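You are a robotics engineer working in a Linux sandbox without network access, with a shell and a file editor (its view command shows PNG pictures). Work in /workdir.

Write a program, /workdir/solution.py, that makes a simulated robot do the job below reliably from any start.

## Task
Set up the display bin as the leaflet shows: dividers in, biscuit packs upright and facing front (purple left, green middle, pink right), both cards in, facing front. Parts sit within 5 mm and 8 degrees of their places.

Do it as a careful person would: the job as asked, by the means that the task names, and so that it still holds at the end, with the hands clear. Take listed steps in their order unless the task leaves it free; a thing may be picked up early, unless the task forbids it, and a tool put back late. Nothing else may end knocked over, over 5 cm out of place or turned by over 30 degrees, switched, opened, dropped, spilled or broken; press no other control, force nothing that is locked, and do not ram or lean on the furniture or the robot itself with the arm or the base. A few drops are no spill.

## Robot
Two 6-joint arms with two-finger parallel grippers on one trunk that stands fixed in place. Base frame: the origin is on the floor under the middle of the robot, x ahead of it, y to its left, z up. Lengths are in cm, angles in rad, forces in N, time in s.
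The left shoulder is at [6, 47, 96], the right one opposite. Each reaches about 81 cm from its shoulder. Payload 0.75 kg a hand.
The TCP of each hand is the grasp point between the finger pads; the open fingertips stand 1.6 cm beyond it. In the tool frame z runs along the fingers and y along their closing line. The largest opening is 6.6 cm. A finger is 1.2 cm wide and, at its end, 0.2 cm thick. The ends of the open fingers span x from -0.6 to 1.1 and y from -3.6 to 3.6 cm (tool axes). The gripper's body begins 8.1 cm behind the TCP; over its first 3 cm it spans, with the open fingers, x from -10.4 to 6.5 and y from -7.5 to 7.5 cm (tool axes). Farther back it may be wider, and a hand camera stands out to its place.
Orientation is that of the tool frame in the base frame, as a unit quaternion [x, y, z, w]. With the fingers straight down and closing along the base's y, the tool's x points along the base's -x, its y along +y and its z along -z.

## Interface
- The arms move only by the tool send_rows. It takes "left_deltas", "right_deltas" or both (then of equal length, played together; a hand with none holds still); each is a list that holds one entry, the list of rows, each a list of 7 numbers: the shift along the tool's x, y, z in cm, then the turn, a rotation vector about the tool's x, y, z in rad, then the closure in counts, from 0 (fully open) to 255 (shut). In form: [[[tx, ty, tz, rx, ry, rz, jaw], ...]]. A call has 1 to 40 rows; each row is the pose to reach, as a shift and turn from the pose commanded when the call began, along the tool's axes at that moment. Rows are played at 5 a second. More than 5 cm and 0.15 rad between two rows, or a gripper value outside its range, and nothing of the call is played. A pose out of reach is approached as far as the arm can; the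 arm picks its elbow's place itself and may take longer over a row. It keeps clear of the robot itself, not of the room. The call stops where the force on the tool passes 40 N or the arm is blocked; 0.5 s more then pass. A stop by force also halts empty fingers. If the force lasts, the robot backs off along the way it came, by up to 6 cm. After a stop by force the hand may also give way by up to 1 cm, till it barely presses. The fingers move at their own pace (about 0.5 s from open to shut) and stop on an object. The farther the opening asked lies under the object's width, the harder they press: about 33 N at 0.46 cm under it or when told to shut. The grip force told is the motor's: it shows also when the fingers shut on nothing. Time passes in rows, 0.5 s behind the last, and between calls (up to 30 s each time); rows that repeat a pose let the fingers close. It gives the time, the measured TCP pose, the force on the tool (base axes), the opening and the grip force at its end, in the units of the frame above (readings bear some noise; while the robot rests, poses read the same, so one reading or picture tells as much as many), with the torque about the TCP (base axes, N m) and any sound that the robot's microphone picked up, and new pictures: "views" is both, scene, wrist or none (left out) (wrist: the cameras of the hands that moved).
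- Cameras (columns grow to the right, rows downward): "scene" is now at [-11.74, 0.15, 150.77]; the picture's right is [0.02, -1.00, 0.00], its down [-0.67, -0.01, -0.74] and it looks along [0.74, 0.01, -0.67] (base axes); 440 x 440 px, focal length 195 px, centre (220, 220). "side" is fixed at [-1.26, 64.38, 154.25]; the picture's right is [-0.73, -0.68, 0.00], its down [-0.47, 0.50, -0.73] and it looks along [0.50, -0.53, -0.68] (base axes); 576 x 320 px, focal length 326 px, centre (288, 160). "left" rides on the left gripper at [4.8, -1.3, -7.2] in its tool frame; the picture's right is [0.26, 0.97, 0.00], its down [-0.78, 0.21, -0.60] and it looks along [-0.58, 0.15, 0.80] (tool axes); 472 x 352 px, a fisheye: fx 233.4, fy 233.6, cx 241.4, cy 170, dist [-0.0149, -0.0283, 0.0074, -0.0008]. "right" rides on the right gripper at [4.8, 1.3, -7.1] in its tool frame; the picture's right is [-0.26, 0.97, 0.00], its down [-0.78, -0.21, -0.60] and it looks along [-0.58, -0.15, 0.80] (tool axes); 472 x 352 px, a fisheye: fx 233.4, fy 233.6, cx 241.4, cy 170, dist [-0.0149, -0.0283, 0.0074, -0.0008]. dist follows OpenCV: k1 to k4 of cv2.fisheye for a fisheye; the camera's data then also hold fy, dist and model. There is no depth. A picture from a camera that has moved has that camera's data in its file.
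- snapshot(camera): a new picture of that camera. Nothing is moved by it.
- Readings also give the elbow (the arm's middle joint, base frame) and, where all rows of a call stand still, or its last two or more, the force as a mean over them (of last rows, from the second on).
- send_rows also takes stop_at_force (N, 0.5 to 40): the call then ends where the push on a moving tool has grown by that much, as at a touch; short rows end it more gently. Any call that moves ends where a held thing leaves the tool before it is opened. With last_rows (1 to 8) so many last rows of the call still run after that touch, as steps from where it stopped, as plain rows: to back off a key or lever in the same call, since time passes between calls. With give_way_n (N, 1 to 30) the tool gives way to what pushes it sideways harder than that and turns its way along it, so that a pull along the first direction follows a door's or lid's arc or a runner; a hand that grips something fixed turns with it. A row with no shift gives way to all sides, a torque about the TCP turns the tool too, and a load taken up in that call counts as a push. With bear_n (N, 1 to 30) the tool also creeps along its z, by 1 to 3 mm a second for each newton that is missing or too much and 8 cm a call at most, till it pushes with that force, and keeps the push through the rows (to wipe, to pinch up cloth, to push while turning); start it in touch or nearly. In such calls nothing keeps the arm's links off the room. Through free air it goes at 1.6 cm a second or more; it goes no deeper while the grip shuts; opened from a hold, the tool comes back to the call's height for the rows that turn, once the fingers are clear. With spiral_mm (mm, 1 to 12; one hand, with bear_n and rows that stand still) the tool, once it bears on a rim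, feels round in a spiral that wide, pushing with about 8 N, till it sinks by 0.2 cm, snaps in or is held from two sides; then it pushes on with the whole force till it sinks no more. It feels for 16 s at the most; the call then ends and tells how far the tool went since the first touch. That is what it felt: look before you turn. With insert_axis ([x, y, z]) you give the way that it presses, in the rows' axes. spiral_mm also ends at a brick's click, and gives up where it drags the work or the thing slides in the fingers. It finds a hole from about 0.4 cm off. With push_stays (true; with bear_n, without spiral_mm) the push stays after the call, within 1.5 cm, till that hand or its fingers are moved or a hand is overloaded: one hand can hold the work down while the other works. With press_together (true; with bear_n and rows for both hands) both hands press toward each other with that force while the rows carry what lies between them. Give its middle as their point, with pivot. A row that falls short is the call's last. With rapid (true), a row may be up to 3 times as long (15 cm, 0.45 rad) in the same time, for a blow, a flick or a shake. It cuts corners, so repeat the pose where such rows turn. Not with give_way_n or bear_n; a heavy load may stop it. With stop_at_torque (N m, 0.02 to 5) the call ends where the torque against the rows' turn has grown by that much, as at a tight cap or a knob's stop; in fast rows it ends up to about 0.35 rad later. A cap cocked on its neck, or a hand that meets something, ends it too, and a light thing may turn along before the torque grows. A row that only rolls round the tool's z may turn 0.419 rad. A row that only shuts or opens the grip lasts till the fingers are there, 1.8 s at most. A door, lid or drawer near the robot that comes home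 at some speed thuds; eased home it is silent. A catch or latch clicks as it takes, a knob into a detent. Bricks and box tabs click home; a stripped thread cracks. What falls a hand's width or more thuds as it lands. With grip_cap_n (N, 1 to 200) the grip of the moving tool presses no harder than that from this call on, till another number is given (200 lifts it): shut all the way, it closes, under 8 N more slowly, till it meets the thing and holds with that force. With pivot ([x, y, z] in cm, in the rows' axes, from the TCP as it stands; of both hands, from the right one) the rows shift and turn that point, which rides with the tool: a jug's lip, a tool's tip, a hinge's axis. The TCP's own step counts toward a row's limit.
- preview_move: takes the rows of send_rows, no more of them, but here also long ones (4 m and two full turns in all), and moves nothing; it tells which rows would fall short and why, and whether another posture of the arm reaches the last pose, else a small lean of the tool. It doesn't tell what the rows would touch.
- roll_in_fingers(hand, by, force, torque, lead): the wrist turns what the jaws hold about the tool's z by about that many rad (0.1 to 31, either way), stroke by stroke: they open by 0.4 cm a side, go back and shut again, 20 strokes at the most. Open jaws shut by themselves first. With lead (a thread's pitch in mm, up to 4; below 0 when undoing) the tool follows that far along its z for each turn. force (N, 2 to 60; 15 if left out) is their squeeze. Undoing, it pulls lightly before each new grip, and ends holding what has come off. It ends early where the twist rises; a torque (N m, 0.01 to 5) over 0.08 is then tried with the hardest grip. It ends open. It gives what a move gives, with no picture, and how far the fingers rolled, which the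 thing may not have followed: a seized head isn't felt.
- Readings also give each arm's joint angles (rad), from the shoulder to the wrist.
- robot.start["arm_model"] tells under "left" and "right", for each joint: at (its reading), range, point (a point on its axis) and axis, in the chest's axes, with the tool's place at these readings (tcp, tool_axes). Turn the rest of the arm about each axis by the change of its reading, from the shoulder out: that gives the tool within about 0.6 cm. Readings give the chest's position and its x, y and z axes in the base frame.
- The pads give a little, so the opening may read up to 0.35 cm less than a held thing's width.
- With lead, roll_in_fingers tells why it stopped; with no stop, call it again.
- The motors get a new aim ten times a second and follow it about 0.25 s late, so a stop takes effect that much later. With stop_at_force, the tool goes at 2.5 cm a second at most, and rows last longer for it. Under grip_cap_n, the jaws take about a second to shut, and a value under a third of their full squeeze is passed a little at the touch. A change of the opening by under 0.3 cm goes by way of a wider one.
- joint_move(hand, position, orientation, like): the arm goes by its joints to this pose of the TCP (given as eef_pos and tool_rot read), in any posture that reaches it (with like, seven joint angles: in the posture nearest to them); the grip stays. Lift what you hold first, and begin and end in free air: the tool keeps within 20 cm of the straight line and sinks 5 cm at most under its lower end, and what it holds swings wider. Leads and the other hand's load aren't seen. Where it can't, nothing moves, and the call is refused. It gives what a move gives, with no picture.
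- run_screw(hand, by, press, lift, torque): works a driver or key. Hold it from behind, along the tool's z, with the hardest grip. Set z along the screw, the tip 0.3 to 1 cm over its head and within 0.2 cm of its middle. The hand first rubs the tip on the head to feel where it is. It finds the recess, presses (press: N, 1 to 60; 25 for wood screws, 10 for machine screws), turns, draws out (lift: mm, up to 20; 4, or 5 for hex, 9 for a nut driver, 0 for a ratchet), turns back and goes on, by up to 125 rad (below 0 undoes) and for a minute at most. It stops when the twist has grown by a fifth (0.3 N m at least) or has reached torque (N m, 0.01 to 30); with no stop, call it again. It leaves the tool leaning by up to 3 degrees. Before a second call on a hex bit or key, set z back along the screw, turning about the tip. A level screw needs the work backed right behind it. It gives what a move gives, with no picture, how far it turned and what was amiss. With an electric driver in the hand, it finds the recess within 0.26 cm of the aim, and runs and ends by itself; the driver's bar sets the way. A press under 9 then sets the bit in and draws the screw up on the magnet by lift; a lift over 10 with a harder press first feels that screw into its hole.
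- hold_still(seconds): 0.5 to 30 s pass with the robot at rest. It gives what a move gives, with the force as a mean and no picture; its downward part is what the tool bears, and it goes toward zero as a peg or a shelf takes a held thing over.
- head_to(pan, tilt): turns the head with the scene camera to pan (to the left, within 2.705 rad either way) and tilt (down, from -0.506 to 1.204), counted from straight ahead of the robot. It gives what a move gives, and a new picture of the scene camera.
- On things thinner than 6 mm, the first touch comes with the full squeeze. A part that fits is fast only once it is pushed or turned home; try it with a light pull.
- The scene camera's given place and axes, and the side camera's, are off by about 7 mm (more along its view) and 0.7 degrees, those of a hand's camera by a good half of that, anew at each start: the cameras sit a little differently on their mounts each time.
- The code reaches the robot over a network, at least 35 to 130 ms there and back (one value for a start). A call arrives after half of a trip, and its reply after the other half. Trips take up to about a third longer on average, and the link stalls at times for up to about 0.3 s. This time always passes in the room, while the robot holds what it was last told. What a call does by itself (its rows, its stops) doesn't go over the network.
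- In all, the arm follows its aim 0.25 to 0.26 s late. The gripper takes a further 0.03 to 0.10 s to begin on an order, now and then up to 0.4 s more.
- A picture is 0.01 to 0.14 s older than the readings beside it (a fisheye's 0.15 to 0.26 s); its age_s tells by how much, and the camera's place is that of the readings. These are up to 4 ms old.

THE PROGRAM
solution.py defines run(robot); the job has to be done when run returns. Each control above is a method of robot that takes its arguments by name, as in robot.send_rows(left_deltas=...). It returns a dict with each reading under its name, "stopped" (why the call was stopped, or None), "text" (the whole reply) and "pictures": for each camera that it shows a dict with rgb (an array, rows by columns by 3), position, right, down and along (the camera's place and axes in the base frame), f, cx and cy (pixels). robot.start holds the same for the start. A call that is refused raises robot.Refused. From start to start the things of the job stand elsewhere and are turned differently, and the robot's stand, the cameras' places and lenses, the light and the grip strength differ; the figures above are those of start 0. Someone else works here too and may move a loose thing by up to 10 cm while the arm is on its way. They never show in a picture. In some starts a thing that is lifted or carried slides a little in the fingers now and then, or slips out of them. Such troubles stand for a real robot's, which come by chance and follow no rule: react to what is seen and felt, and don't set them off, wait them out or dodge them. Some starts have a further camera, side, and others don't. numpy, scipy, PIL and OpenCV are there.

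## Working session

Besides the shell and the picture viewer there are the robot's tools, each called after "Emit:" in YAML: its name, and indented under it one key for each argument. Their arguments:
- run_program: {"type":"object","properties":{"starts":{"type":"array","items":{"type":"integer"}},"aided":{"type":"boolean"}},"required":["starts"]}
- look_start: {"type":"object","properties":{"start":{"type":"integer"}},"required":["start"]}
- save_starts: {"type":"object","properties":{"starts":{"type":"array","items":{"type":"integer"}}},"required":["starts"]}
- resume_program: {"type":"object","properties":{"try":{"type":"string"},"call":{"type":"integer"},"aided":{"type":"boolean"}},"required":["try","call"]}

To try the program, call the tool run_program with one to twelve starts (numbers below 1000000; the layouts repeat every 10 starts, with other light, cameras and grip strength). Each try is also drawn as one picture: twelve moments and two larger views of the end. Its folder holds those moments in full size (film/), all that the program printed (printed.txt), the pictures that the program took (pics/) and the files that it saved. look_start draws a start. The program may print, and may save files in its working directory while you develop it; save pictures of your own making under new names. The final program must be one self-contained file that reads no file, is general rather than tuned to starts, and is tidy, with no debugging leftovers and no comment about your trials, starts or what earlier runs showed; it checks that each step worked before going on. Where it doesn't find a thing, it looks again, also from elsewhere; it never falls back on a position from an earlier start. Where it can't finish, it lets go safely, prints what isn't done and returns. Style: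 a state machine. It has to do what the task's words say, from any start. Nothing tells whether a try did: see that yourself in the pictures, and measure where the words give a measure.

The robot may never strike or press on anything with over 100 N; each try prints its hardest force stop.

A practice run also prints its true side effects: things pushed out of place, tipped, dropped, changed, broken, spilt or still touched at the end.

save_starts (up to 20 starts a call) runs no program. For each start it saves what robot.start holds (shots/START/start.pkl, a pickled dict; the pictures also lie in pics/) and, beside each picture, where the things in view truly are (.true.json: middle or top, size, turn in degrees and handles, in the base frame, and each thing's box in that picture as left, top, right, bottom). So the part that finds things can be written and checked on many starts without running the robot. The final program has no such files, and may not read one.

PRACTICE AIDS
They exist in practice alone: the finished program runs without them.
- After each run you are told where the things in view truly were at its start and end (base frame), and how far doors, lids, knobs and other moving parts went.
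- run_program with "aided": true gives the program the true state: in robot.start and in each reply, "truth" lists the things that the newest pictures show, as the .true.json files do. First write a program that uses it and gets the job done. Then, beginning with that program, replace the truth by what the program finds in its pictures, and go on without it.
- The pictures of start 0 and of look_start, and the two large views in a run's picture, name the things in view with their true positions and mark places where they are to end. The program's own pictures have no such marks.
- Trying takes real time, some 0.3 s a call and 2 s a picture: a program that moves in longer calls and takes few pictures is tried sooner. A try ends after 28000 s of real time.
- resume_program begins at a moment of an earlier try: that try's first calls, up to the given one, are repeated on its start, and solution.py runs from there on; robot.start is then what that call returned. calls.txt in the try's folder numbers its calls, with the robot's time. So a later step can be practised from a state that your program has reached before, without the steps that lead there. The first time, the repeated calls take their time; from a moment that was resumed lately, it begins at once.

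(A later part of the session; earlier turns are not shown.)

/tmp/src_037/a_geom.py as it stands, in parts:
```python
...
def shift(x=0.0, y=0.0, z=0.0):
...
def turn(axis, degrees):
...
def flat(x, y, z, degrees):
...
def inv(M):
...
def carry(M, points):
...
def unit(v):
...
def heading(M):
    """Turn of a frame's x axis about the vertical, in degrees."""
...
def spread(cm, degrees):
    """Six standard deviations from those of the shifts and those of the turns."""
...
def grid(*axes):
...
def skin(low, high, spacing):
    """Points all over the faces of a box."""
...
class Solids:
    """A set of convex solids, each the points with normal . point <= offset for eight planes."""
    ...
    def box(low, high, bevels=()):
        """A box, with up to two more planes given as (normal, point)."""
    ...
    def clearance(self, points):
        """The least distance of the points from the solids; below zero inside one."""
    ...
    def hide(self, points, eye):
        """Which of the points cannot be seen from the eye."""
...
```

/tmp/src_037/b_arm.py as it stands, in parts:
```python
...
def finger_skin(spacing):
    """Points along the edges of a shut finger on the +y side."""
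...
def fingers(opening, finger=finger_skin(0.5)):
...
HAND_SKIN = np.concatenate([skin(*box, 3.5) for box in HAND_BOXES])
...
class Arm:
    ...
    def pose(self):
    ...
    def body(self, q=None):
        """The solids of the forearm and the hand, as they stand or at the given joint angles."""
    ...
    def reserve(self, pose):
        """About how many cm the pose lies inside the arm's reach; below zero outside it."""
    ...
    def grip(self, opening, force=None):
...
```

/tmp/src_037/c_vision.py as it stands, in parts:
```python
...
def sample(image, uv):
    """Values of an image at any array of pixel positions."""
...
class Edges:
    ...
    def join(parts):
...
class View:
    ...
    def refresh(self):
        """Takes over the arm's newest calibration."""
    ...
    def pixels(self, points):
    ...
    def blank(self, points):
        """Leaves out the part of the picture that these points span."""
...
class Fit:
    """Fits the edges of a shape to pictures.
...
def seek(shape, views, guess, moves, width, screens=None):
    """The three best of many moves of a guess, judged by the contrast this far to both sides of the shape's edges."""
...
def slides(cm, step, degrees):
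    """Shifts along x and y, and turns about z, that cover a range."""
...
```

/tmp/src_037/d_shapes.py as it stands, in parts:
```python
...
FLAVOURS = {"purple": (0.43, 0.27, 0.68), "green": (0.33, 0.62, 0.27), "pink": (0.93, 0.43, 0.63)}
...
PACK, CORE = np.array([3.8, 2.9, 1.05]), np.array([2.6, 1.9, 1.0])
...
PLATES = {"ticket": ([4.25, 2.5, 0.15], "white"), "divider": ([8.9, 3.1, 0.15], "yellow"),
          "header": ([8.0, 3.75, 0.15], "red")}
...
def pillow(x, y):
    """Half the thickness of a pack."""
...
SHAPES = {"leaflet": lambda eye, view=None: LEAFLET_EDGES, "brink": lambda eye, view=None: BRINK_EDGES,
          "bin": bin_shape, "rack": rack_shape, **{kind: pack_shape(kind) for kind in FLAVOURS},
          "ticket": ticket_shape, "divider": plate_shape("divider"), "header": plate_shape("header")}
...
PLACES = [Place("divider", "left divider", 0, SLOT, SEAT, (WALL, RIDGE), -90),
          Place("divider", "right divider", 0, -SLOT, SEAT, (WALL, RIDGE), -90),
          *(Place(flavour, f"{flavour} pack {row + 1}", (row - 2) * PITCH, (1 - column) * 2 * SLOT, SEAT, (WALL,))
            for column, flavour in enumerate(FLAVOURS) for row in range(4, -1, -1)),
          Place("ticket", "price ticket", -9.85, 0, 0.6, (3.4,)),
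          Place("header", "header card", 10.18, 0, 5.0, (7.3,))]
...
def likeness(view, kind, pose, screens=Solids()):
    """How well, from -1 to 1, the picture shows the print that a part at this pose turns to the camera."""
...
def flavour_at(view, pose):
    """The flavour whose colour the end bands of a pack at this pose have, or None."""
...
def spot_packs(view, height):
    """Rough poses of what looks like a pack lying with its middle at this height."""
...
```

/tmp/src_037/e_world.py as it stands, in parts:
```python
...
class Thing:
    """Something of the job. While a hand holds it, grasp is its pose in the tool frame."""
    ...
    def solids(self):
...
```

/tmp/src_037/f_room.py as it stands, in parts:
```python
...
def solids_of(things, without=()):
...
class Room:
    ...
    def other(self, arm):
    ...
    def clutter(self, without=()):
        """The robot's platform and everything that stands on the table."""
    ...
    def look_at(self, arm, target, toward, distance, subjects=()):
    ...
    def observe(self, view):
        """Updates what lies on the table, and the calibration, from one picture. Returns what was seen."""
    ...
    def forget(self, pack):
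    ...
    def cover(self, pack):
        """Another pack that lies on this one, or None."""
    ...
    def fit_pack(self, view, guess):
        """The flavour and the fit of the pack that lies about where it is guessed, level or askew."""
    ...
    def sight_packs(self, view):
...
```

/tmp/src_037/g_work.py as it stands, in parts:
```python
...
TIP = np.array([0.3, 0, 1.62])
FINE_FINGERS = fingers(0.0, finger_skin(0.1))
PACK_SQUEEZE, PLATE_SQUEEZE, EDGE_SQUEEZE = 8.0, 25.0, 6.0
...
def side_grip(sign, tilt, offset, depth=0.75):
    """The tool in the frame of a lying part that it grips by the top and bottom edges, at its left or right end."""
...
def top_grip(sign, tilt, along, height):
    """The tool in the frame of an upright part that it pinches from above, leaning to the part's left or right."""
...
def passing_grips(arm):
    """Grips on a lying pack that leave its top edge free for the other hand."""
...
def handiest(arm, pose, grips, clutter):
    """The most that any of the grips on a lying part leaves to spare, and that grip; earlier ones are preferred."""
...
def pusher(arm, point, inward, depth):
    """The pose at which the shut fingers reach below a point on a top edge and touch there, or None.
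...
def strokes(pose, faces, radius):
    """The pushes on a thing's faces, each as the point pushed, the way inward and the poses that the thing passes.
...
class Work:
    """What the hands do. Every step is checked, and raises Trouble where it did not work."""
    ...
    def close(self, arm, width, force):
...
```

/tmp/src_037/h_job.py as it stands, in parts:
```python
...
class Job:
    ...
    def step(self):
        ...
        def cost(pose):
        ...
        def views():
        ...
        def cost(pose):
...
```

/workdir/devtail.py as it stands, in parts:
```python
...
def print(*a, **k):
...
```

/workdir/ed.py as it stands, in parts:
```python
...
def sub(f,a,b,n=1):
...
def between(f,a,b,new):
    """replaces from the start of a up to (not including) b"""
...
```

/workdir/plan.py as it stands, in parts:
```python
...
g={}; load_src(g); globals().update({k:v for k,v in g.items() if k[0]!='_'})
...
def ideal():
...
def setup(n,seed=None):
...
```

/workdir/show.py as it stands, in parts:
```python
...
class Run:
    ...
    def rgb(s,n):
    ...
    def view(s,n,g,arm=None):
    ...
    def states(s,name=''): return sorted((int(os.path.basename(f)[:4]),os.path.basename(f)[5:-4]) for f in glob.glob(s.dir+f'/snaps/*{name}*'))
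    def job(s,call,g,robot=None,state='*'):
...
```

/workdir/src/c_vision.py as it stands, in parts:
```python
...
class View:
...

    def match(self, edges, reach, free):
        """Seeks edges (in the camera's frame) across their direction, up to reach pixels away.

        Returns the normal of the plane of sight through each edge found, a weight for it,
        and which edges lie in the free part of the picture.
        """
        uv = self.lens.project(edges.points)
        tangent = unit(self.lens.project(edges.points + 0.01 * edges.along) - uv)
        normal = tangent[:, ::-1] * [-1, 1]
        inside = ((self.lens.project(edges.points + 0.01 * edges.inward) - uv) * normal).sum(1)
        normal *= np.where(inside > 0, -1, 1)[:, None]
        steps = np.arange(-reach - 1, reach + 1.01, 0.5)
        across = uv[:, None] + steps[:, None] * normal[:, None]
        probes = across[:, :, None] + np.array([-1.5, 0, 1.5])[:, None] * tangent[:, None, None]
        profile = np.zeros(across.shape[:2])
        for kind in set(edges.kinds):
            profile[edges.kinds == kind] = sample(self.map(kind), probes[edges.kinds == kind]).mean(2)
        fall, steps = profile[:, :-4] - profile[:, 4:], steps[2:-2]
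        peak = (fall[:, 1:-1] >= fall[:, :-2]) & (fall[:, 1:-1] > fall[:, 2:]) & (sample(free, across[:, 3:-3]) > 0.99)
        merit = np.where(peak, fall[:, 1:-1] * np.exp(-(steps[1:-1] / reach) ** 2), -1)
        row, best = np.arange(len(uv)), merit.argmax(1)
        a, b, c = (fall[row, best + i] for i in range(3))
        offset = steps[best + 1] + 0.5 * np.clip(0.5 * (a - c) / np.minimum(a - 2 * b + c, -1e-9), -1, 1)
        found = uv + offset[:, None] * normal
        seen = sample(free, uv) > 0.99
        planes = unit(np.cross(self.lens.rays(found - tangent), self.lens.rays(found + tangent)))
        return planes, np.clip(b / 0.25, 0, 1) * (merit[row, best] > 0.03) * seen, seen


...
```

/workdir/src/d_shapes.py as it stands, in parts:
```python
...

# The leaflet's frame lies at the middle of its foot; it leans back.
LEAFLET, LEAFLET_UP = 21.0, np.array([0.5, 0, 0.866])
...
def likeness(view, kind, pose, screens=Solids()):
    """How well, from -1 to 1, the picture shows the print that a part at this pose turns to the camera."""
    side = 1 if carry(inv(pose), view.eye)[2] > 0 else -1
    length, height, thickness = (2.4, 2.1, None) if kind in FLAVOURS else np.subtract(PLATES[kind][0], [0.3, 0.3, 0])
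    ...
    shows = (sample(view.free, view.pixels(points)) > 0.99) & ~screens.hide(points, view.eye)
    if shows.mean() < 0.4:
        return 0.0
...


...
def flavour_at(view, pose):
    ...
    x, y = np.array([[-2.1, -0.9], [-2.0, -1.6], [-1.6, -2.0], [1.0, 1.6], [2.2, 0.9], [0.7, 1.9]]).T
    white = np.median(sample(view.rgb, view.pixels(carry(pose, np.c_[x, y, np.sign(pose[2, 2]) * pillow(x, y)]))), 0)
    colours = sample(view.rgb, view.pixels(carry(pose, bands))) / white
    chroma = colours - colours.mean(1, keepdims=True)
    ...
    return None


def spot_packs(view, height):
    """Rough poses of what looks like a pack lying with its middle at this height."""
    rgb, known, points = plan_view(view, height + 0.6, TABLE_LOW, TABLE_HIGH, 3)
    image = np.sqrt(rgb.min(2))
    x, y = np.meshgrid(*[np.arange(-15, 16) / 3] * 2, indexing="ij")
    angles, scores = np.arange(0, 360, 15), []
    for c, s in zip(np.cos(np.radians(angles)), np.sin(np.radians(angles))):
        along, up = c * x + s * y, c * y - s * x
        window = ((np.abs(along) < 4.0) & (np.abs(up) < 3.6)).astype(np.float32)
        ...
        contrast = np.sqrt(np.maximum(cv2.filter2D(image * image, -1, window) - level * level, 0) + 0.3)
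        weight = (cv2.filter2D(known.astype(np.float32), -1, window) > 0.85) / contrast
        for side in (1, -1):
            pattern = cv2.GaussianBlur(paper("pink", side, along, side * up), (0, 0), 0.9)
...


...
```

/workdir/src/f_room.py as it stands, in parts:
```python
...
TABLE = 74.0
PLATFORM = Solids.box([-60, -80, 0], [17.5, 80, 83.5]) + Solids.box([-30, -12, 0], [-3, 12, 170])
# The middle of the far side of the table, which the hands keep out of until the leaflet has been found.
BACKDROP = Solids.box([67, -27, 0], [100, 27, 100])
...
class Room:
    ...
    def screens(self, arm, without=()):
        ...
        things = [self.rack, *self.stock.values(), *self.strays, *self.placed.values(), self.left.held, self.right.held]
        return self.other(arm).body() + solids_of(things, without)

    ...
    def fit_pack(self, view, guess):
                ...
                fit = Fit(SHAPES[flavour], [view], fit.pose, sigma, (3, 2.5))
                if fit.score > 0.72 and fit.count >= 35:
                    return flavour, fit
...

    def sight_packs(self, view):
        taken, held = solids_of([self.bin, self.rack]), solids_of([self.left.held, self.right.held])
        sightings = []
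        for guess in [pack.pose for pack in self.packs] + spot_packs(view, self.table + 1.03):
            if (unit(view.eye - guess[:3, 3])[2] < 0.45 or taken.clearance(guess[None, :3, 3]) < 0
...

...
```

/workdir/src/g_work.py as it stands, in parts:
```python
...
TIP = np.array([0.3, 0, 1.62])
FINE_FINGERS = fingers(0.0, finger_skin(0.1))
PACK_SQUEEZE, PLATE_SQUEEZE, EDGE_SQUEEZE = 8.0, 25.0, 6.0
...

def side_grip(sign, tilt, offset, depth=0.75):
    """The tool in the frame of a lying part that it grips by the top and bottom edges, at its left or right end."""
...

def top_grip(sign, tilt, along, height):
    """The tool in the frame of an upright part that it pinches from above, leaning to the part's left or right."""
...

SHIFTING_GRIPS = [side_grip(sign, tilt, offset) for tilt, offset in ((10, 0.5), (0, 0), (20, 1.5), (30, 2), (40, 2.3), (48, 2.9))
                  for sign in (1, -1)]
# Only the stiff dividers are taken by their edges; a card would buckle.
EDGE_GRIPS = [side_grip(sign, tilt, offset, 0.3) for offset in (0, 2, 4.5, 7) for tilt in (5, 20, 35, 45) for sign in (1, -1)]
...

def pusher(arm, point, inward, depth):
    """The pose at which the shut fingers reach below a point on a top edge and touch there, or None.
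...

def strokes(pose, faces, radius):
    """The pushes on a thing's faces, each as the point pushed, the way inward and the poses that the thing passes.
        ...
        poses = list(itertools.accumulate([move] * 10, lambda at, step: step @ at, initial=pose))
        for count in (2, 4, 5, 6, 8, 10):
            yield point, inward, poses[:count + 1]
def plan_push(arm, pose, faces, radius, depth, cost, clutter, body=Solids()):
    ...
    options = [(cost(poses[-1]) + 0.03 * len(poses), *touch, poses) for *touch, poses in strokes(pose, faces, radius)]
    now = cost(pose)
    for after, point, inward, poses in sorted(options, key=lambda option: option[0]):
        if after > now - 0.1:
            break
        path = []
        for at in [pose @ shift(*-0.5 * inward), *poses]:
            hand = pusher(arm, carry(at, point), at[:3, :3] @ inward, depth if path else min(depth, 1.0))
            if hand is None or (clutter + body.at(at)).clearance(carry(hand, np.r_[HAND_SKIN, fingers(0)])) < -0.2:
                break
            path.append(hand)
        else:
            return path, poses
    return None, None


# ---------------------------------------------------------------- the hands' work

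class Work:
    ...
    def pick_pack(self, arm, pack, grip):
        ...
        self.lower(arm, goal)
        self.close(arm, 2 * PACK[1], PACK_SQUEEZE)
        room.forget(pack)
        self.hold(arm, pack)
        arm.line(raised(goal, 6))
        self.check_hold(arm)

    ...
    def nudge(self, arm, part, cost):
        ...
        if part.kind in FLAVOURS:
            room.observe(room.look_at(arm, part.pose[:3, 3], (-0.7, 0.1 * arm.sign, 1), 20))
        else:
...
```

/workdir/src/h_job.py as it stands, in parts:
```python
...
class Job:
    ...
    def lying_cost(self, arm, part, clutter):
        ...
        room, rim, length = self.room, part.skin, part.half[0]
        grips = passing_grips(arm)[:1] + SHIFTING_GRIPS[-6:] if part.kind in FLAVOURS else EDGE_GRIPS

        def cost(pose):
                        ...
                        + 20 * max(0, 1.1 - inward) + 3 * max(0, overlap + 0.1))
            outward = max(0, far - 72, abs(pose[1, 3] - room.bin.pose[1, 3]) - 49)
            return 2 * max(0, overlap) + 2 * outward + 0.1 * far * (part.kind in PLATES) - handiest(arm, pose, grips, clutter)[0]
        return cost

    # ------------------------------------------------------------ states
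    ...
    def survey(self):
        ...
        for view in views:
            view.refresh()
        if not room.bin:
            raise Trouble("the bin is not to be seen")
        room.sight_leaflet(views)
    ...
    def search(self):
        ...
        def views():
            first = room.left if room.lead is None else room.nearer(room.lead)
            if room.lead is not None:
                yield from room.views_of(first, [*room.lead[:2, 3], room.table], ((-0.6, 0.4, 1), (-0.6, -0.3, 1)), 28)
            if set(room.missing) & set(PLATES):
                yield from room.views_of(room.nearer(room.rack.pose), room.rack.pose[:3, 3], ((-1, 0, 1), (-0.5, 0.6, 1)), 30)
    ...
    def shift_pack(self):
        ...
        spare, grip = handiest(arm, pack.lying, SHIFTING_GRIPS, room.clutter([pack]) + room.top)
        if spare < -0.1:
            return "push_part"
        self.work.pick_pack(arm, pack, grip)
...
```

```bash
cd /workdir && cat ed.py && cat > p1.py <<'E'
from ed import *
sub('f','PLATFORM = Solids.box([-60, -80, 0], [17.5, 80, 83.5]) + Solids.box([-30, -12, 0], [-3, 12, 170])\n','')
sub('d','# The leaflet\'s frame lies','''# The robot's own platform, which overhangs the table, and its mast.
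PLATFORM = Solids.box([-60, -80, 77.3], [18.2, 80, 83.5]) + Solids.box([-30, -12, 0], [-3, 12, 170])

# The leaflet's frame lies''')
sub('c','''    def match(self, edges, reach, free):''','''    def shade(self, solids):
        """Leaves out the part of the picture that these solids cover."""
        rows, columns = self.free.shape
        rays = self.lens.rays(grid(range(2, rows, 4), range(2, columns, 4))[:, ::-1])
        hidden = solids.hide(carry(self.pose, 100 * rays), self.eye).reshape(rows // 4, -1)
        self.free *= cv2.resize(1 - hidden.astype(np.float32), (columns, rows)) > 0.99

    def match(self, edges, reach, free):''')
sub('f','''        view.refresh()
        sightings = self.sight_packs(view)''','''        view.refresh()
        view.shade(PLATFORM)
        sightings = self.sight_packs(view)''')
sub('d','''    white = np.median(sample(view.rgb, view.pixels(carry(pose, np.c_[x, y, np.sign(pose[2, 2]) * pillow(x, y)]))), 0)
''','''    blank = view.pixels(carry(pose, np.c_[x, y, np.sign(pose[2, 2]) * pillow(x, y)]))
    free = sample(view.free, blank)
    white = np.median(sample(view.rgb, blank[free >= free.max()]), 0)
''')
sub('d','''    image = np.sqrt(rgb.min(2))
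''','''    image = np.sqrt(rgb.min(2))
    under = PLATFORM.hide(points.reshape(-1, 3), view.eye).reshape(known.shape)
    known = known.astype(np.float32)
    image = np.where(under, cv2.blur(image * known, (21, 21)) / (cv2.blur(known, (21, 21)) + 1e-3), image)
''')
sub('d','''        weight = (cv2.filter2D(known.astype(np.float32), -1, window) > 0.85) / contrast
''','''        open_share = 1 - cv2.filter2D(under.astype(np.float32), -1, window).clip(0, 0.55)
        weight = (cv2.filter2D(known, -1, window) > 0.85 * open_share) / contrast / np.sqrt(open_share)
''')
sub('f','''                if fit.score > 0.72 and fit.count >= 35:''','''                hidden = PLATFORM.hide(carry(fit.pose, skin(-PACK, PACK, 2.0)), view.eye).mean()
                if fit.score > 0.72 and fit.count >= 35 * (1 - hidden):''')
E
python p1.py && cat > t45.py <<'E'
from tr import *
import time
r=Run('038_start38'); job=r.job(547,g) if False else Run('037_start38').job(547,g); room=job.room
for n in (550,558,563,571):
    arm=getattr(room,r.views[n]['side']); v=r.view(n,g,arm); t=time.time(); v.shade(PLATFORM); t1=time.time()
    S=spot_packs(v,room.table+1.03); print(n,'%.2f %.2f'%(t1-t,time.time()-t1))
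    for s in S:
        fl,fit=room.fit_pack(v,s); print('   ',s[:2,3].round(1),int(heading(s)),s[2,2],fl,fit and ('%.2f/%d'%(fit.score,fit.count),fit.pose[:3,3].round(2),int(heading(fit.pose)),fit.sigma.round(2)))
    T=flat(18.1,.7,room.table+1.03,-126); fl,fit=room.fit_pack(v,T); f=Fit(SHAPES['green'],[v],T,spread(.5,3),(5,3,2.5)); print('  true',fl,'%.2f/%d'%(f.score,f.count),likeness(v,'pink',f.pose),flavour_at(v,f.pose))
E
python t45.py
```

```text
import glob
def path(f): return glob.glob('/workdir/src/'+f+'*')[0] if '/' not in f else f
def sub(f,a,b,n=1):
    f=path(f); s=open(f).read(); assert a in s,(f,a); open(f,'w').write(s.replace(a,b,n))
def between(f,a,b,new):
    """replaces from the start of a up to (not including) b"""
    f=path(f); s=open(f).read(); i=s.index(a); j=s.index(b,i+1) if b else len(s); open(f,'w').write(s[:i]+new+s[j:])
550 0.02 0.92
    [19.  1.] -135 1.0 None None
    [19.  1.] -45 -1.0 None None
    [19.  1.] 135 -1.0 None None
    [19.  1.] 45 -1.0 None None
  true None 0.42/31 0.39763452795266846 None
558 0.01 0.83
    [26.7  9.7] -165 -0.9999999999999999 None None
    [26.7  9.7] -75 -1.0 None None
    [26.7  9.7] 14 -1.0 None None
    [26.7  9.7] -165 0.9999999999999999 None None
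  true None 0.50/4 0.0 green
563 0.01 0.67
    [19.   0.3] -120 1.0 green ('0.83/40', array([18.67,  0.55, 75.26]), -124, array([0.08, 0.22, 0.19, 0.02, 0.02, 0.03]))
    [19.   0.3] -30 -1.0 None None
    [19.   0.3] 150 -1.0 None None
    [19.   0.3] -120 -1.0 None None
    [ 27.7 -12.3] -59 -1.0 None None
    [ 27.7 -12.3] 119 -1.0 None None
    [ 27.7 -12.3] 0 -1.0 None None
    [ 27.7 -12.3] 180 -1.0 None None
    [ 26. -18.] -14 1.0 None None
    [ 26. -18.] -14 -1.0 None None
    [ 26. -18.] 150 -1.0 None None
    [ 26. -18.] -120 -1.0 None None
  true green 0.59/38 0.5825464960234695 green
571 0.01 0.64
    [27.3 -8.7] 29 -1.0 None None
    [27.3 -8.7] -149 -1.0 None None
    [27.3 -8.7] 135 -1.0 None None
    [27.3 -8.7] -45 -1.0 None None
    [22.  11.7] 59 -1.0 None None
    [22.  11.7] -120 -1.0 None None
    [22.  11.7] -45 -1.0 None None
    [22.  11.7] 135 -1.0 None None
  true None 1.00/13 0.0 green
```

```bash
cd /workdir && python - <<'E'
from ed import *
sub('d','Solids.box([-30, -12, 0], [-3, 12, 170])','Solids.box([-30, -12, 80], [-3, 12, 170])')
E
sed -i 's/T=flat(18.1,.7/T=flat(18.6,.6/' t45.py; python t45.py | grep -v "None None"
```

```text
550 0.01 0.89
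  true green 0.82/38 0.8390287436105582 green
558 0.01 0.84
    [19.   0.3] -120 1.0 green ('0.93/40', array([18.66,  0.44, 75.29]), -125, array([0.14, 0.13, 0.19, 0.02, 0.02, 0.03]))
  true green 0.95/40 0.841689708056641 green
563 0.01 0.78
    [19.   0.3] -120 1.0 green ('0.83/40', array([18.67,  0.55, 75.26]), -124, array([0.08, 0.22, 0.19, 0.02, 0.02, 0.03]))
  true green 0.83/40 0.7892467178997602 green
571 0.01 0.90
    [19.   0.3] -120 1.0 green ('0.81/43', array([18.58,  0.53, 75.29]), -125, array([0.06, 0.19, 0.18, 0.02, 0.02, 0.03]))
  true green 0.81/43 0.821173816048194 green
```

```bash
cd /workdir && cat > p2.py <<'E'
from ed import *
between('g','def side_grip(','def top_grip(','''def side_grip(sign, tilt, offset, depth=0.75, askew=0):
    """The tool in the frame of a lying part that it grips by the top and bottom edges, at its left or right end."""
    depth = (depth - 0.45 * abs(np.sin(np.radians(tilt)))) / np.cos(np.radians(tilt))
    return (turn("z", 90 - 90 * sign) @ shift(-offset) @ turn("z", askew) @ turn("y", 180 - tilt)
            @ shift(-TIP[0], 0, depth - TIP[2]))


''')
between('g','SHIFTING_GRIPS = [','# Only the stiff','''SQUARE_GRIPS = [side_grip(sign, tilt, offset) for tilt, offset in ((10, 0.5), (0, 0), (20, 1.5), (30, 2), (40, 2.3), (48, 2.9))
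                for sign in (1, -1)]
SHIFTING_GRIPS = SQUARE_GRIPS + [side_grip(sign, 48, 2.9, askew=askew) for askew in (5, -5, 10, -10) for sign in (1, -1)]
''')
between('g','def pusher(','def strokes(','''def pusher(arm, point, inward, depth, swing, clutter):
    """The pose at which the shut fingers reach below a point on a top edge and touch there, or None.

    They point away from the shoulder, or so many degrees aside, and stand as upright as reach and room allow.
    """
    x, y, _ = point - arm.shoulder
    best, most = None, 0
    for tilt in range(12, 56, 4 if swing else 2):
        lean = turn("z", np.degrees(np.arctan2(y, x)) + swing) @ turn("y", 180 - tilt)
        tips = carry(lean, FINE_FINGERS)
        top = tips[:, 2].min() + min(depth, 1.7 * np.tan(np.radians(78 - tilt)))
        low = tips[tips[:, 2] < top]
        lead = low[low @ inward > (low @ inward).max() - 0.05].mean(0)
        pose = shift(*(point - [lead[0], lead[1], top])) @ lean
        if arm.reserve(pose) > most and clutter.clearance(carry(pose, SHUT_HAND)) > -0.2:
            best, most = pose, arm.reserve(pose)
        if most > 1.3:
            break
    return best


''')
sub('g','FINE_FINGERS = fingers(0.0, finger_skin(0.1))','FINE_FINGERS, SHUT_HAND = fingers(0.0, finger_skin(0.1)), np.r_[HAND_SKIN, fingers(0.0)]')
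sub('g','for count in (2, 4, 5, 6, 8, 10):','for count in (1, 2, 4, 5, 6, 8, 10):')
between('g','    now = cost(pose)\n','# ---------------------------------------------------------------- the hands\' work','''    now = cost(pose)
    options = sorted((option for option in options if option[0] < now - 0.1), key=lambda option: option[0])
    for swing, (_, point, inward, poses) in itertools.product((0, 70, -70, 120, -120, 180), options):
        path = []
        for at in [pose @ shift(*-0.5 * inward), *poses]:
            reach = depth if path else min(depth, 1.0)
            path.append(pusher(arm, carry(at, point), at[:3, :3] @ inward, reach, swing, clutter + body.at(at)))
            if path[-1] is None:
                break
        else:
            return path, poses
    return None, None


''')
sub('g','''        self.close(arm, 2 * PACK[1], PACK_SQUEEZE)
        room.forget(pack)
''','''        self.close(arm, 2 * PACK[1], PACK_SQUEEZE)
        room.forget(pack)
        pivot = shift(*carry(grip, TIP)[:2])
        pack.pose = pack.lying @ pivot @ turn("z", -np.degrees(np.arctan(grip[0, 1] / grip[1, 1]))) @ inv(pivot) @ pack.flip
''')
sub('g','room.observe(room.look_at(arm, part.pose[:3, 3], (-0.7, 0.1 * arm.sign, 1), 20))','room.observe(room.look_at(arm, part.pose[:3, 3], (0.7 if part.pose[0, 3] < 30 else -0.7, 0.1 * arm.sign, 1), 20))')
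sub('h','passing_grips(arm)[:1] + SHIFTING_GRIPS[-6:]','passing_grips(arm)[:1] + SQUARE_GRIPS[-6:]')
between('h','            outward = max(0, far - 72','        return cost\n','''            outward = max(0, far - 74.5, abs(pose[1, 3] - room.bin.pose[1, 3]) - 49) + 0.15 * max(0, far - 70)
            return 2 * max(0, overlap) + 2 * outward + 0.1 * far * (part.kind in PLATES) - handiest(arm, pose, grips, clutter)[0]
''')
sub('h','((-0.6, 0.4, 1), (-0.6, -0.3, 1)), 28)','sides, 28)')
sub('h','''            if room.lead is not None:
''','''            if room.lead is not None:
                sides = [(-0.6, 0.4, 1), (-0.6, -0.3, 1)] + [(0.8, 0.2, 1), (0.6, 0.6, 1)] * (int(room.lead[0, 3]) < 36)
''')
sub('f','return self.other(arm).body() + solids_of(things, without)','return PLATFORM + self.other(arm).body() + solids_of(things, without)')
E
python p2.py && cat > t46.py <<'E'
"""dry run with a noisy push model: t46.py far|near lo hi"""
from plan import *
import plan
ideal()
def nudge(self,arm,part,cost):
    before=part.lying; r=real(self,arm,part,cost)
    if r:
        d=inv(before)@part.lying; k=rng.uniform(.4,1.25); out=unit((before[:3,3]-arm.shoulder)*[1,1,0])
        part.pose=shift(*(out*rng.uniform(0,.9)*(mode=='far')+np.r_[rng.normal(size=2)*.3,0]))@before@flat(*d[:2,3]*rng.uniform(0,.9),0,heading(d)*k)@part.flip
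        log.append('%.1f,%.1f,%d'%(*part.pose[:2,3],heading(part.pose)))
    return r
real=Work.nudge; Work.nudge=nudge; mode=sys.argv[1]; g['print']=lambda *a:None
for seed in range(int(sys.argv[2]),int(sys.argv[3])):
    rng=np.random.default_rng(seed); n=int(rng.choice([0,8,4,6])); job=setup(n); room=job.room
    for a in room.arms: a.error[3:6]=rng.uniform(-1.2,1.2,3); a.error[:3]=rng.normal(size=3)*.7
    job.bin_home=room.bin.pose; room.bin.pose=job.bin_goal; room.stock={}
    for pl in PLACES[:7]: room.placed[pl]=Thing(pl.kind,room.bin.pose@pl.seat)
    p=max(room.packs,key=lambda p:p.pose[0,3]); p.kind='green'; room.packs=[p]; job.written_off=99
    if mode=='near': p.pose=flat(rng.uniform(16.5,24),rng.uniform(-20,20),75.03,rng.uniform(-180,180))
    else: p.pose=shift(*rng.normal(size=2)*.3)@p.pose@turn('z',rng.normal()*3)
    log=['%.1f,%.1f,%d'%(*p.pose[:2,3],heading(p.pose))]; t=time.time(); job.state='choose'
    while job.state not in('hand_over','give_up') and job.troubles[job.task]<2: job.step()
    print(seed,n,'OK' if job.state=='hand_over' else 'FAIL','%.0fs'%(time.time()-t),' > '.join(log),flush=True)
E
(python t46.py far 0 30 > /tmp/far.txt 2>&1 &) ; python t46.py near 0 24; cat /tmp/far.txt
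```

```text
0 6 OK 5s 16.8,9.2,-116 > 16.8,9.4,175
1 8 OK 0s 22.4,-7.9,-16
2 6 OK 3s 21.5,-3.1,47 > 21.4,-3.2,9
3 6 OK 0s 20.9,9.5,164
4 4 OK 4s 22.4,19.4,-46 > 21.8,19.5,-17
5 4 OK 2s 23.8,15.9,123 > 23.4,16.1,145
6 8 OK 7s 23.8,13.1,102 > 23.5,14.6,123 > 22.9,14.9,135 > 22.9,14.9,142
7 6 OK 1s 19.8,0.2,19
8 4 OK 5s 18.0,12.6,-27 > 17.1,12.8,-9
9 8 OK 5s 22.7,19.3,102 > 22.4,20.2,142
10 6 OK 0s 22.1,13.1,156
11 0 OK 4s 18.6,-14.5,103 > 17.7,-12.8,175
12 4 OK 1s 18.4,-3.3,-16
13 6 OK 5s 19.8,12.7,-32 > 19.4,12.3,-7
14 0 OK 0s 22.0,-4.0,2
15 6 OK 1s 23.6,-19.3,140
16 4 OK 2s 23.9,6.5,-121 > 22.4,6.0,-147
17 4 OK 0s 22.7,-18.5,24
18 6 OK 0s 23.2,17.9,-170
19 4 OK 1s 21.1,8.5,43
20 6 OK 10s 17.1,-17.9,110 > 16.7,-17.9,98 > 16.2,-16.4,167
21 8 OK 7s 18.1,14.2,71 > 17.3,13.8,31
22 6 OK 5s 19.0,-11.3,106 > 18.3,-10.9,163
23 0 OK 3s 19.9,-7.9,-39 > 18.7,-7.4,-8
0 6 OK 1s 73.7,34.4,-99 > 74.3,34.5,-15
1 8 OK 3s 77.2,38.9,-101 > 77.4,37.3,-66 > 78.9,35.5,-19
2 6 OK 1s 73.5,34.9,-97 > 74.2,33.9,-6
3 6 OK 2s 73.5,34.4,-98 > 74.4,34.3,-50
4 4 OK 3s 77.5,34.5,-108 > 78.7,35.0,179
5 4 OK 2s 77.8,35.0,-120 > 78.6,35.5,-160
6 8 OK 5s 76.9,38.8,-102 > 77.5,38.1,-72 > 77.8,37.2,-48 > 79.0,36.4,-35
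7 6 OK 1s 73.5,34.7,-95 > 73.7,33.9,-2
8 4 OK 5s 77.8,34.8,-113 > 78.7,35.7,-149 > 79.3,35.7,-164 > 79.3,36.2,-175
9 8 FAIL 5s 78.0,39.3,-102 > 78.5,39.3,-53 > 80.4,38.6,-21
10 6 OK 3s 73.7,34.4,-100 > 74.4,34.1,-61 > 74.6,33.9,-26
11 0 OK 2s 77.7,38.0,-91 > 78.6,39.7,-163
12 4 FAIL 5s 77.4,34.7,-109 > 78.6,35.5,-157 > 80.2,35.7,174
13 6 OK 2s 74.0,35.0,-98 > 73.9,34.0,-36
14 0 OK 3s 78.5,38.0,-92 > 78.5,37.1,-57 > 79.2,37.2,-22
15 6 OK 2s 73.6,34.8,-96 > 74.0,34.7,-42
16 4 OK 2s 77.7,35.1,-113 > 77.8,36.0,-157
17 4 OK 2s 77.9,35.1,-116 > 78.5,35.8,-166
18 6 OK 1s 73.7,35.1,-95 > 74.3,34.9,-19
19 4 OK 2s 77.1,35.6,-112 > 77.7,35.6,-158
20 6 OK 1s 73.4,34.4,-99 > 73.4,33.5,-18
21 8 OK 3s 76.8,39.6,-100 > 76.7,39.2,-57 > 77.3,38.8,-28
22 6 OK 2s 74.0,35.2,-98 > 73.8,34.4,-42
23 0 OK 2s 78.1,37.9,-93 > 78.9,37.0,-29
24 8 OK 4s 77.0,39.6,-102 > 77.1,38.8,-55 > 78.1,38.4,-26
25 4 OK 2s 77.3,35.0,-111 > 78.1,35.2,-165
```

```bash
cd /workdir && python - <<'E'
from ed import *
sub('h','''        if spare < -0.1:
            return "push_part"''','''        if spare < -min(0.1 + 0.2 * pack.setbacks, 0.55):
            return "push_part"''')
E
cat build.py | head -50; python build.py resume=037_start38:487 "stop=len(job.room.placed)>=12" limit=600
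```

```text
"""build.py [final] [resume=RUN:CALL] [exp=FILE] [stop=EXPR] [quiet]"""
import sys, glob
from devtools import source
opt=dict((a.split('=',1)+[1])[:2] for a in sys.argv[1:]); s=source()
if 'final' not in opt:
    res=None
    if 'resume' in opt:
        r,c=opt['resume'].split(':'); res=sorted(glob.glob(f'/workdir/runs/{r}*/snaps/{int(c):04d}_*.pkl'))[-1]; print(res)
    s+=f'\nRESUME={res!r}\nSTOP={opt.get("stop")!r}\nVERBOSE={"quiet" not in opt}\nLIMIT={opt.get("limit",400)}\n'+open('/workdir/devtail.py').read()
    if 'exp' in opt: s+='\n'+open(opt['exp']).read()
compile(s,'solution.py','exec'); open('/workdir/solution.py','w').write(s); print(len(s.split('\n')),'lines')
/workdir/runs/037_start38/snaps/0487_search.pkl
2810 lines
```

Emit:
resume_program:
  try: "037_start38"
  call: 487

```text
start 38: the program ran to its end; ended at 2044 s after 618 calls; force stops 0; side effects: none; picture: runs/039_start38/film.png
truly, at the start (base frame, cm): bin divider middle [73.3, -34.9, 77.6], turned -109.0 degrees; bin divider middle [76.1, -35.8, 77.6], turned -109.0 degrees; price ticket middle [70.3, -33.8, 77.0], turned -109.0 degrees; header card middle [79.0, -36.8, 78.2], turned -109.0 degrees; blueberry biscuit pack middle [57.7, -44.2, 75.0], turned -152.0 degrees; blueberry biscuit pack middle [35.5, 17.1, 75.0], turned -83.0 degrees; blueberry biscuit pack middle [62.3, 32.4, 75.0], turned -92.0 degrees; blueberry biscuit pack middle [33.6, -23.4, 75.0], turned -62.0 degrees; blueberry biscuit pack middle [46.0, 20.7, 75.0], turned -70.0 degrees; matcha biscuit pack middle [47.4, -33.0, 75.0], turned -59.0 degrees; matcha biscuit pack middle [54.3, 33.2, 75.0], turned -86.0 degrees; matcha biscuit pack middle [36.6, -40.5, 75.0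], turned -59.0 degrees; matcha biscuit pack middle [54.7, 48.6, 75.0], turned -113.0 degrees; matcha biscuit pack middle [76.8, 39.5, 75.0], turned -103.0 degrees; strawberry biscuit pack middle [40.9, 33.3, 75.0], turned -112.0 degrees; strawberry biscuit pack middle [45.3, -21.6, 75.0], turned -77.0 degrees
truly, at the end (base frame, cm): bin divider middle [42.0, 4.6, 77.5], turned -177.0 degrees; bin divider middle [42.4, -4.1, 77.5], turned -178.0 degrees; price ticket middle [60.3, -33.6, 77.0], turned -109.0 degrees; header card middle [69.3, -36.6, 78.2], turned -109.0 degrees; blueberry biscuit pack middle [44.9, 9.2, 77.3], turned -88.0 degrees; blueberry biscuit pack middle [35.4, 8.3, 77.3], turned -88.0 degrees; blueberry biscuit pack middle [41.8, 8.7, 77.3], turned -88.0 degrees; blueberry biscuit pack middle [48.1, 9.4, 77.3], turned -88.0 degrees; blueberry biscuit pack middle [38.6, 8.5, 77.3], turned -88.0 degrees; matcha biscuit pack middle [45.3, 0.2, 77.3], turned -88.0 degrees; matcha biscuit pack middle [48.5, 0.4, 77.3], turned -88.0 degrees; matcha biscuit pack middle [42.1, 0.3, 77.3], turned -87.0 degrees; matcha biscuit pack middle [16.5, -0.6, 75.0], turned -166.0 degrees; matcha biscuit pack middle [38.9, 0.0, 77.3], turned -88.0 degrees; strawberry biscuit pack middle [40.9, 33.3, 75.0], turned -112.0 degrees; strawberry biscuit pack middle [45.3, -21.6, 75.0], turned -77.0 degrees
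  grasp 1.00/32 [ 1.6  0.2  0.3  0.2 -0.4 -0.7] 5.74
  grasp 1.00/39 [-0.2 -0.9 -1.2  0.1  0.2  0. ] 2.04
  grasp 0.93/44 [-0.4 -0.8 -0.2  0.  -0.  -0.4] 2.04
  off [-1.49 -0.54 -0.26 -1.49 -1.17 -0.67]
  grasp 0.99/43 [ 0.1 -0.2 -0.2  0.   0.   0.4] 2.04
placed green pack 5 0.96/38 [ 1.4 -1.5  0.3  0.8  1.5 -0.4]
  grasp 1.00/33 [-1.2 -0.2 -0.9  0.1  0.6 -0.4] 5.74
  grasp 1.00/43 [ 0.6 -1.6 -0.6 -0.4 -0.3  0.6] 2.04
  grasp 0.92/45 [ 0.8 -0.5 -0.1  0.  -0.  -1.2] 2.04
  off [-0.3  -0.68  0.06 -0.31 -2.26 -0.01]
  grasp 0.97/44 [-0.4 -0.  -0.   0.  -0.   0.5] 2.04
placed green pack 4 0.81/40 [ 2.8 -0.6 -0.6  0.1 -0.3  0.1]
  grasp 1.00/36 [-1.3  0.7 -1.   0.2  0.5  0.9] 5.74
  grasp 1.00/42 [-0.8  1.  -0.   0.1 -0.8  0. ] 2.04
  grasp 0.84/49 [ 0.4 -0.1 -0.1  0.  -0.  -0.1] 2.04
  off [0.68 1.12 0.36 0.68 0.96 0.04]
  grasp 0.86/47 [ 0.  -0.1 -0.1  0.  -0.  -0.1] 2.04
placed green pack 3 0.92/33 [-0.1 -0.6  0.1  0.3 -0.4  0.3]
push from [18.68  0.4 ] -125 expect [17.47 -0.92] 180
green pack 2, shift_pack: a pack is not where it was
push from [77.3  39.25] -103 expect [77.33 37.06] -35
  grasp 1.00/32 [ 1.2  0.5 -0.2  0.3 -0.4 -0. ] 5.74
  grasp 1.00/39 [-0.6 -1.1 -1.2 -0.1  0.4  0. ] 2.04
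  grasp 0.90/51 [-0.2  0.1 -0.1 -0.  -0.   0. ] 2.04
  off [-0.61 -0.47  0.17 -0.61 -0.45  0.52]
  grasp 0.86/46 [ 0.3 -0.8 -0.1  0.   0.   1.9] 2.04
placed green pack 2 0.92/33 [ 1.9 -0.5  0.4  0.4  1.1 -0.2]
green pack 1: no such part is to be seen
green pack 1: no such part is to be seen
green pack 1: no such part is to be seen
green pack 1: no such part is to be seen
green pack 1: no such part is to be seen
  grasp 1.00/32 [ 1.5 -1.5  0.1  0.1 -0.2  1.2] 5.74
  grasp 1.00/39 [-0.8 -1.3 -0.8 -0.   0.2  0. ] 2.04
  grasp 0.94/53 [-0.2  0.2 -0.2  0.  -0.  -0.1] 2.04
  off [ 1.27 -2.11  1.34  1.26 -1.98  1.63]
  grasp 0.96/51 [-0.2  0.1 -0.2  0.  -0.  -0.3] 2.04
placed pink pack 5 0.97/33 [ 2.7 -1.  -0.6  0.2  0.4 -0.2]
  table 74.21 offsets [array([ 0.2,  0. , -0.3, -0.8, -0.9, -0.4]), array([ 1.9,  0.8, -0.1, -6.5, -1.9, -3.4])]
   bin [42.74  0.09] 2.3
   rack [ 65.17 -35.44] -18.9
   4 packs: pi 64.3 21.5 -97 c2; pi 41.4 33.0 -112 c2; pi 45.9 -21.8 -77 c2; pi 26.8 -32.1 -61 c2
calls 1105 pictures 153 robot time 2044.0 real 744 cpu 152
```

```bash
cd /workdir && python - <<'E'
from tr import *
r=Run('039_start38'); S=[s for s in r.states() if s[1]!='choose']; print([s for s in S if 600<s[0]<800])
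print([(n,v['side'],v['pose'][:3,3].round(0).tolist()) for n,v in r.views.items() if 640<n<700])
E
```

```text
[(608, 'insert'), (625, 'push_part'), (625, 'shift_pack'), (625, 'take_pack'), (634, 'shift_pack'), (634, 'take_pack'), (640, 'recover'), (643, 'search'), (709, 'push_part'), (709, 'shift_pack'), (709, 'take_pack'), (716, 'shift_pack'), (716, 'take_pack'), (724, 'put_down'), (730, 'take_pack'), (738, 'hand_over'), (748, 'insert'), (767, 'search'), (767, 'search_again'), (767, 'take_pack')]
[(647, 'right', [4.0, -10.0, 97.0]), (650, 'right', [8.0, 4.0, 100.0]), (653, 'right', [35.0, -5.0, 96.0]), (656, 'right', [30.0, -14.0, 96.0]), (659, 'right', [65.0, -42.0, 107.0]), (662, 'right', [62.0, -32.0, 105.0]), (665, 'right', [45.0, -28.0, 104.0]), (668, 'right', [36.0, -11.0, 104.0]), (671, 'right', [34.0, -39.0, 106.0]), (674, 'right', [43.0, -33.0, 104.0]), (677, 'right', [65.0, -41.0, 109.0]), (680, 'right', [52.0, -27.0, 107.0]), (686, 'left', [66.0, 43.0, 108.0]), (689, 'left', [63.0, 33.0, 106.0]), (692, 'left', [47.0, 28.0, 105.0]), (695, 'left', [36.0, 10.0, 106.0]), (698, 'left', [34.0, 39.0, 106.0])]
```

```bash
cd /workdir && python show.py 039_start38 a 2 1.0 625-640 653 656
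```

```text
[634, 640, 653, 656]
```

View /workdir/v/a.png

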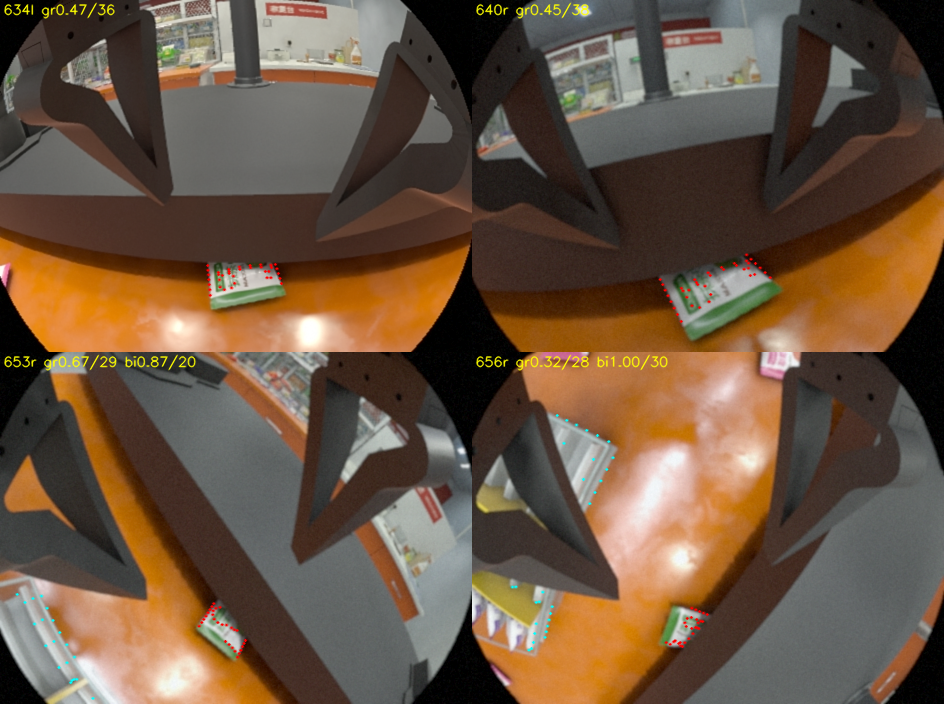

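```bash
cd /workdir && cat > t45.py <<'E'
from tr import *
import time
r=Run('039_start38'); job=r.job(634,g); room=job.room
for n in (634,640,653,656):
    arm=getattr(room,r.views[n]['side']); v=r.view(n,g,arm); v.shade(PLATFORM)
    S=[s for s in spot_packs(v,room.table+1.03) if s[0,3]<22]+[flat(17.47,-.92,room.table+1.03,180)]; print(n,unit(v.eye-S[-1][:3,3]).round(2))
    for s in S:
        fl,fit=room.fit_pack(v,s); print('   ',s[:2,3].round(1),int(heading(s)),int(s[2,2]),fl,fit and ('%.2f/%d'%(fit.score,fit.count),fit.pose[:3,3].round(2),int(heading(fit.pose))))
        for sh in (SHAPES['green'],):
            t=time.time(); b=seek(sh,[v],s,slides(1.8,.3,20),.25)[0]; fl,fit=room.fit_pack(v,b); f=Fit(sh,[v],b,spread(.5,3),(5,3,2.5))
            print('        seek',b[:2,3].round(1),int(heading(b)),fl,'%.2f/%d like %.2f'%(f.score,f.count,likeness(v,'pink',f.pose)),'%.2fs'%(time.time()-t))
E
python t45.py
```

```text
634 [0.58 0.08 0.81]
    [18.  -0.7] -75 -1 None None
        seek [18.3 -0.6] -78 None 0.35/51 like 0.15 0.04s
    [18.  -0.7] 14 -1 None None
        seek [17.1 -0.9] 16 None 0.63/30 like -0.05 0.04s
    [18.  -0.7] 105 0 None None
        seek [18.   0.6] 99 None 0.30/50 like 0.10 0.04s
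    [18.  -0.7] -165 0 None None
        seek [17.1 -0.6] -166 None 0.74/32 like 0.09 0.04s
    [17.5 -0.9] 180 1 None None
        seek [17.2 -0.9] -167 green 1.00/30 like 0.73 0.04s
640 [ 0.66 -0.08  0.75]
    [18.  -0.7] 14 -1 None None
        seek [17.1 -0.9] 18 None 0.59/30 like -0.06 0.04s
    [18.  -0.7] -75 -1 None None
        seek [18.3 -0.6] -78 None 0.31/52 like 0.19 0.04s
    [18.  -0.7] 105 0 None None
        seek [18.4 -0.9] 92 None 0.21/59 like 0.09 0.04s
    [18.  -0.7] -165 0 None None
        seek [17.1 -0.6] -166 None 0.71/32 like -0.01 0.03s
    [17.5 -0.9] 180 1 None None
        seek [17.2 -0.6] -167 green 0.93/29 like 0.73 0.04s
653 [ 0.63 -0.16  0.75]
    [18.3 -0.7] 14 -1 None None
        seek [17.1 -0.7] 14 None 0.64/29 like 0.03 0.04s
    [18.3 -0.7] -75 -1 None None
        seek [18.3 -0.7] -89 None 0.31/44 like 0.13 0.04s
    [18.3 -0.7] 105 0 None None
        seek [18.1 -1. ] 99 None 0.25/51 like 0.09 0.04s
    [18.3 -0.7] -75 1 None None
        seek [18.6 -0.6] -85 None 0.31/46 like 0.29 0.04s
    [17.5 -0.9] 180 1 None None
        seek [17.2 -0.9] -165 None 0.67/27 like 0.00 0.03s
656 [ 0.47 -0.47  0.75]
    [17.7 -0.7] -90 -1 None None
        seek [18.3 -1. ] -79 None 0.42/37 like -0.02 0.04s
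    [17.7 -0.7] 90 -1 None None
        seek [18.3 -1. ] 100 None 0.38/43 like 0.08 0.04s
    [17.7 -0.7] 0 -1 None None
        seek [17.1 -1. ] 18 None 0.72/28 like 0.00 0.04s
    [17.7 -0.7] 180 -1 None None
        seek [17.1 -1. ] -162 None 0.67/30 like 0.00 0.04s
    [17.5 -0.9] 180 1 None None
        seek [17.5 -0.9] -167 None 0.93/27 like 0.00 0.04s
```

```bash
cd /workdir && cat > p3.py <<'E'
from ed import *
sub('f','''                hidden = PLATFORM.hide(carry(fit.pose, skin(-PACK, PACK, 2.0)), view.eye).mean()
                if fit.score > 0.72 and fit.count >= 35 * (1 - hidden):''','''                if fit.score > 0.72 and fit.count >= 35 * (1 - covered(view, fit.pose)):''')
sub('d','''def spot_packs(view, height):''','''def covered(view, pose):
    """The share of a pack at this pose that the platform hides."""
    return PLATFORM.hide(carry(pose, skin(-PACK, PACK, 2.0)), view.eye).mean()


def spot_packs(view, height):''')
sub('d','if shows.mean() < 0.4:','if shows.mean() < 0.3:')
sub('f','''    def sight_packs(self, view):
''','''    def guess_packs(self, view):
        """Poses at which packs may lie. One that lies partly under the platform is sought at all turns."""
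        guesses = [pack.pose for pack in self.packs] + spot_packs(view, self.table + 1.03)
        spots = {tuple(guess[:3, 3]) for guess in guesses if guess[0, 3] < 22 and 0.15 < covered(view, guess) < 0.7}
        kinds = {*self.missing, *(pack.kind for pack in self.packs if pack.pose[0, 3] < 22)} & set(FLAVOURS)
        return guesses + [seek(SHAPES[kind], [view], shift(*spot) @ turn("x", degrees), slides(2.1, 0.35, 180), 0.25)[0]
                          for spot in sorted(spots)[:3] for kind in sorted(kinds) for degrees in (0, 180)]

    def sight_packs(self, view):
''')
sub('f','for guess in [pack.pose for pack in self.packs] + spot_packs(view, self.table + 1.03):','for guess in self.guess_packs(view):')
E
python p3.py; cat > t45.py <<'E'
from tr import *
import time
for run,call,N in (('039_start38',643,(634,640,653,656)),('039_start38',634,(634,640)),('038_start38',0,(550,558,563,571))):
  r=Run(run); job=r.job(call,g) if call else Run('037_start38').job(547,g); room=job.room
  for n in N:
    arm=getattr(room,r.views[n]['side']); v=r.view(n,g,arm); v.shade(PLATFORM); t=time.time()
    print(n,[(p.kind,'%.2f/%d'%(f.score,f.count),f.pose[:3,3].round(1).tolist(),int(heading(f.pose))) for p,f in room.sight_packs(v) if f.pose[0,3]<25],'%.1fs'%(time.time()-t)); room.packs=[p for p in room.packs if p.credit>0]
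E
python t45.py
```

```text
634 [] 1.2s
640 [] 1.1s
653 [] 1.2s
656 [] 1.2s
634 [] 1.5s
640 [] 1.6s
550 [('green', '0.74/38', [18.7, 0.4, 75.3], -125)] 1.1s
558 [('green', '0.93/40', [18.7, 0.4, 75.3], -125)] 1.2s
563 [('green', '0.83/40', [18.7, 0.6, 75.3], -124)] 1.2s
571 [('green', '0.81/43', [18.6, 0.5, 75.3], -125)] 0.8s
```

```bash
cd /workdir && cat > t47.py <<'E'
from tr import *
r=Run('039_start38'); job=r.job(643,g); room=job.room; print(room.missing)
for n in (634,640,653):
    arm=getattr(room,r.views[n]['side']); v=r.view(n,g,arm); v.shade(PLATFORM)
    for s in room.guess_packs(v):
        if s[0,3]<22:
            fl,fit=room.fit_pack(v,s); print(n,s[:3,3].round(1),int(heading(s)),round(s[2,2]),'cov %.2f'%covered(v,s),fl,fit and fit.score)
E
python t47.py
```

```text
['green']
634 [18.  -0.7 75.2] -75 -1 cov 0.33 None None
634 [18.  -0.7 75.2] 14 -1 cov 0.35 None None
634 [18.  -0.7 75.2] 105 -1 cov 0.33 None None
634 [18.  -0.7 75.2] -165 -1 cov 0.35 None None
634 [17.  -1.  75.2] 14 1 cov 0.46 None None
634 [17.  -0.7 75.2] 12 -1 cov 0.46 None None
640 [18.  -0.7 75.2] 14 -1 cov 0.30 None None
640 [18.  -0.7 75.2] -75 -1 cov 0.24 None None
640 [18.  -0.7 75.2] 105 -1 cov 0.24 None None
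640 [18.  -0.7 75.2] -165 -1 cov 0.30 None None
640 [18.4  0.7 75.2] -86 1 cov 0.19 None None
640 [17.  -0.7 75.2] 12 -1 cov 0.41 None None
653 [18.3 -0.7 75.2] 14 -1 cov 0.28 None None
653 [18.3 -0.7 75.2] -75 -1 cov 0.24 None None
653 [18.3 -0.7 75.2] 105 -1 cov 0.24 None None
653 [18.3 -0.7 75.2] -75 1 cov 0.24 None None
653 [17.3 -1.4 75.2] 18 1 cov 0.39 None None
653 [16.9 -0.7 75.2] 14 -1 cov 0.43 None None
```

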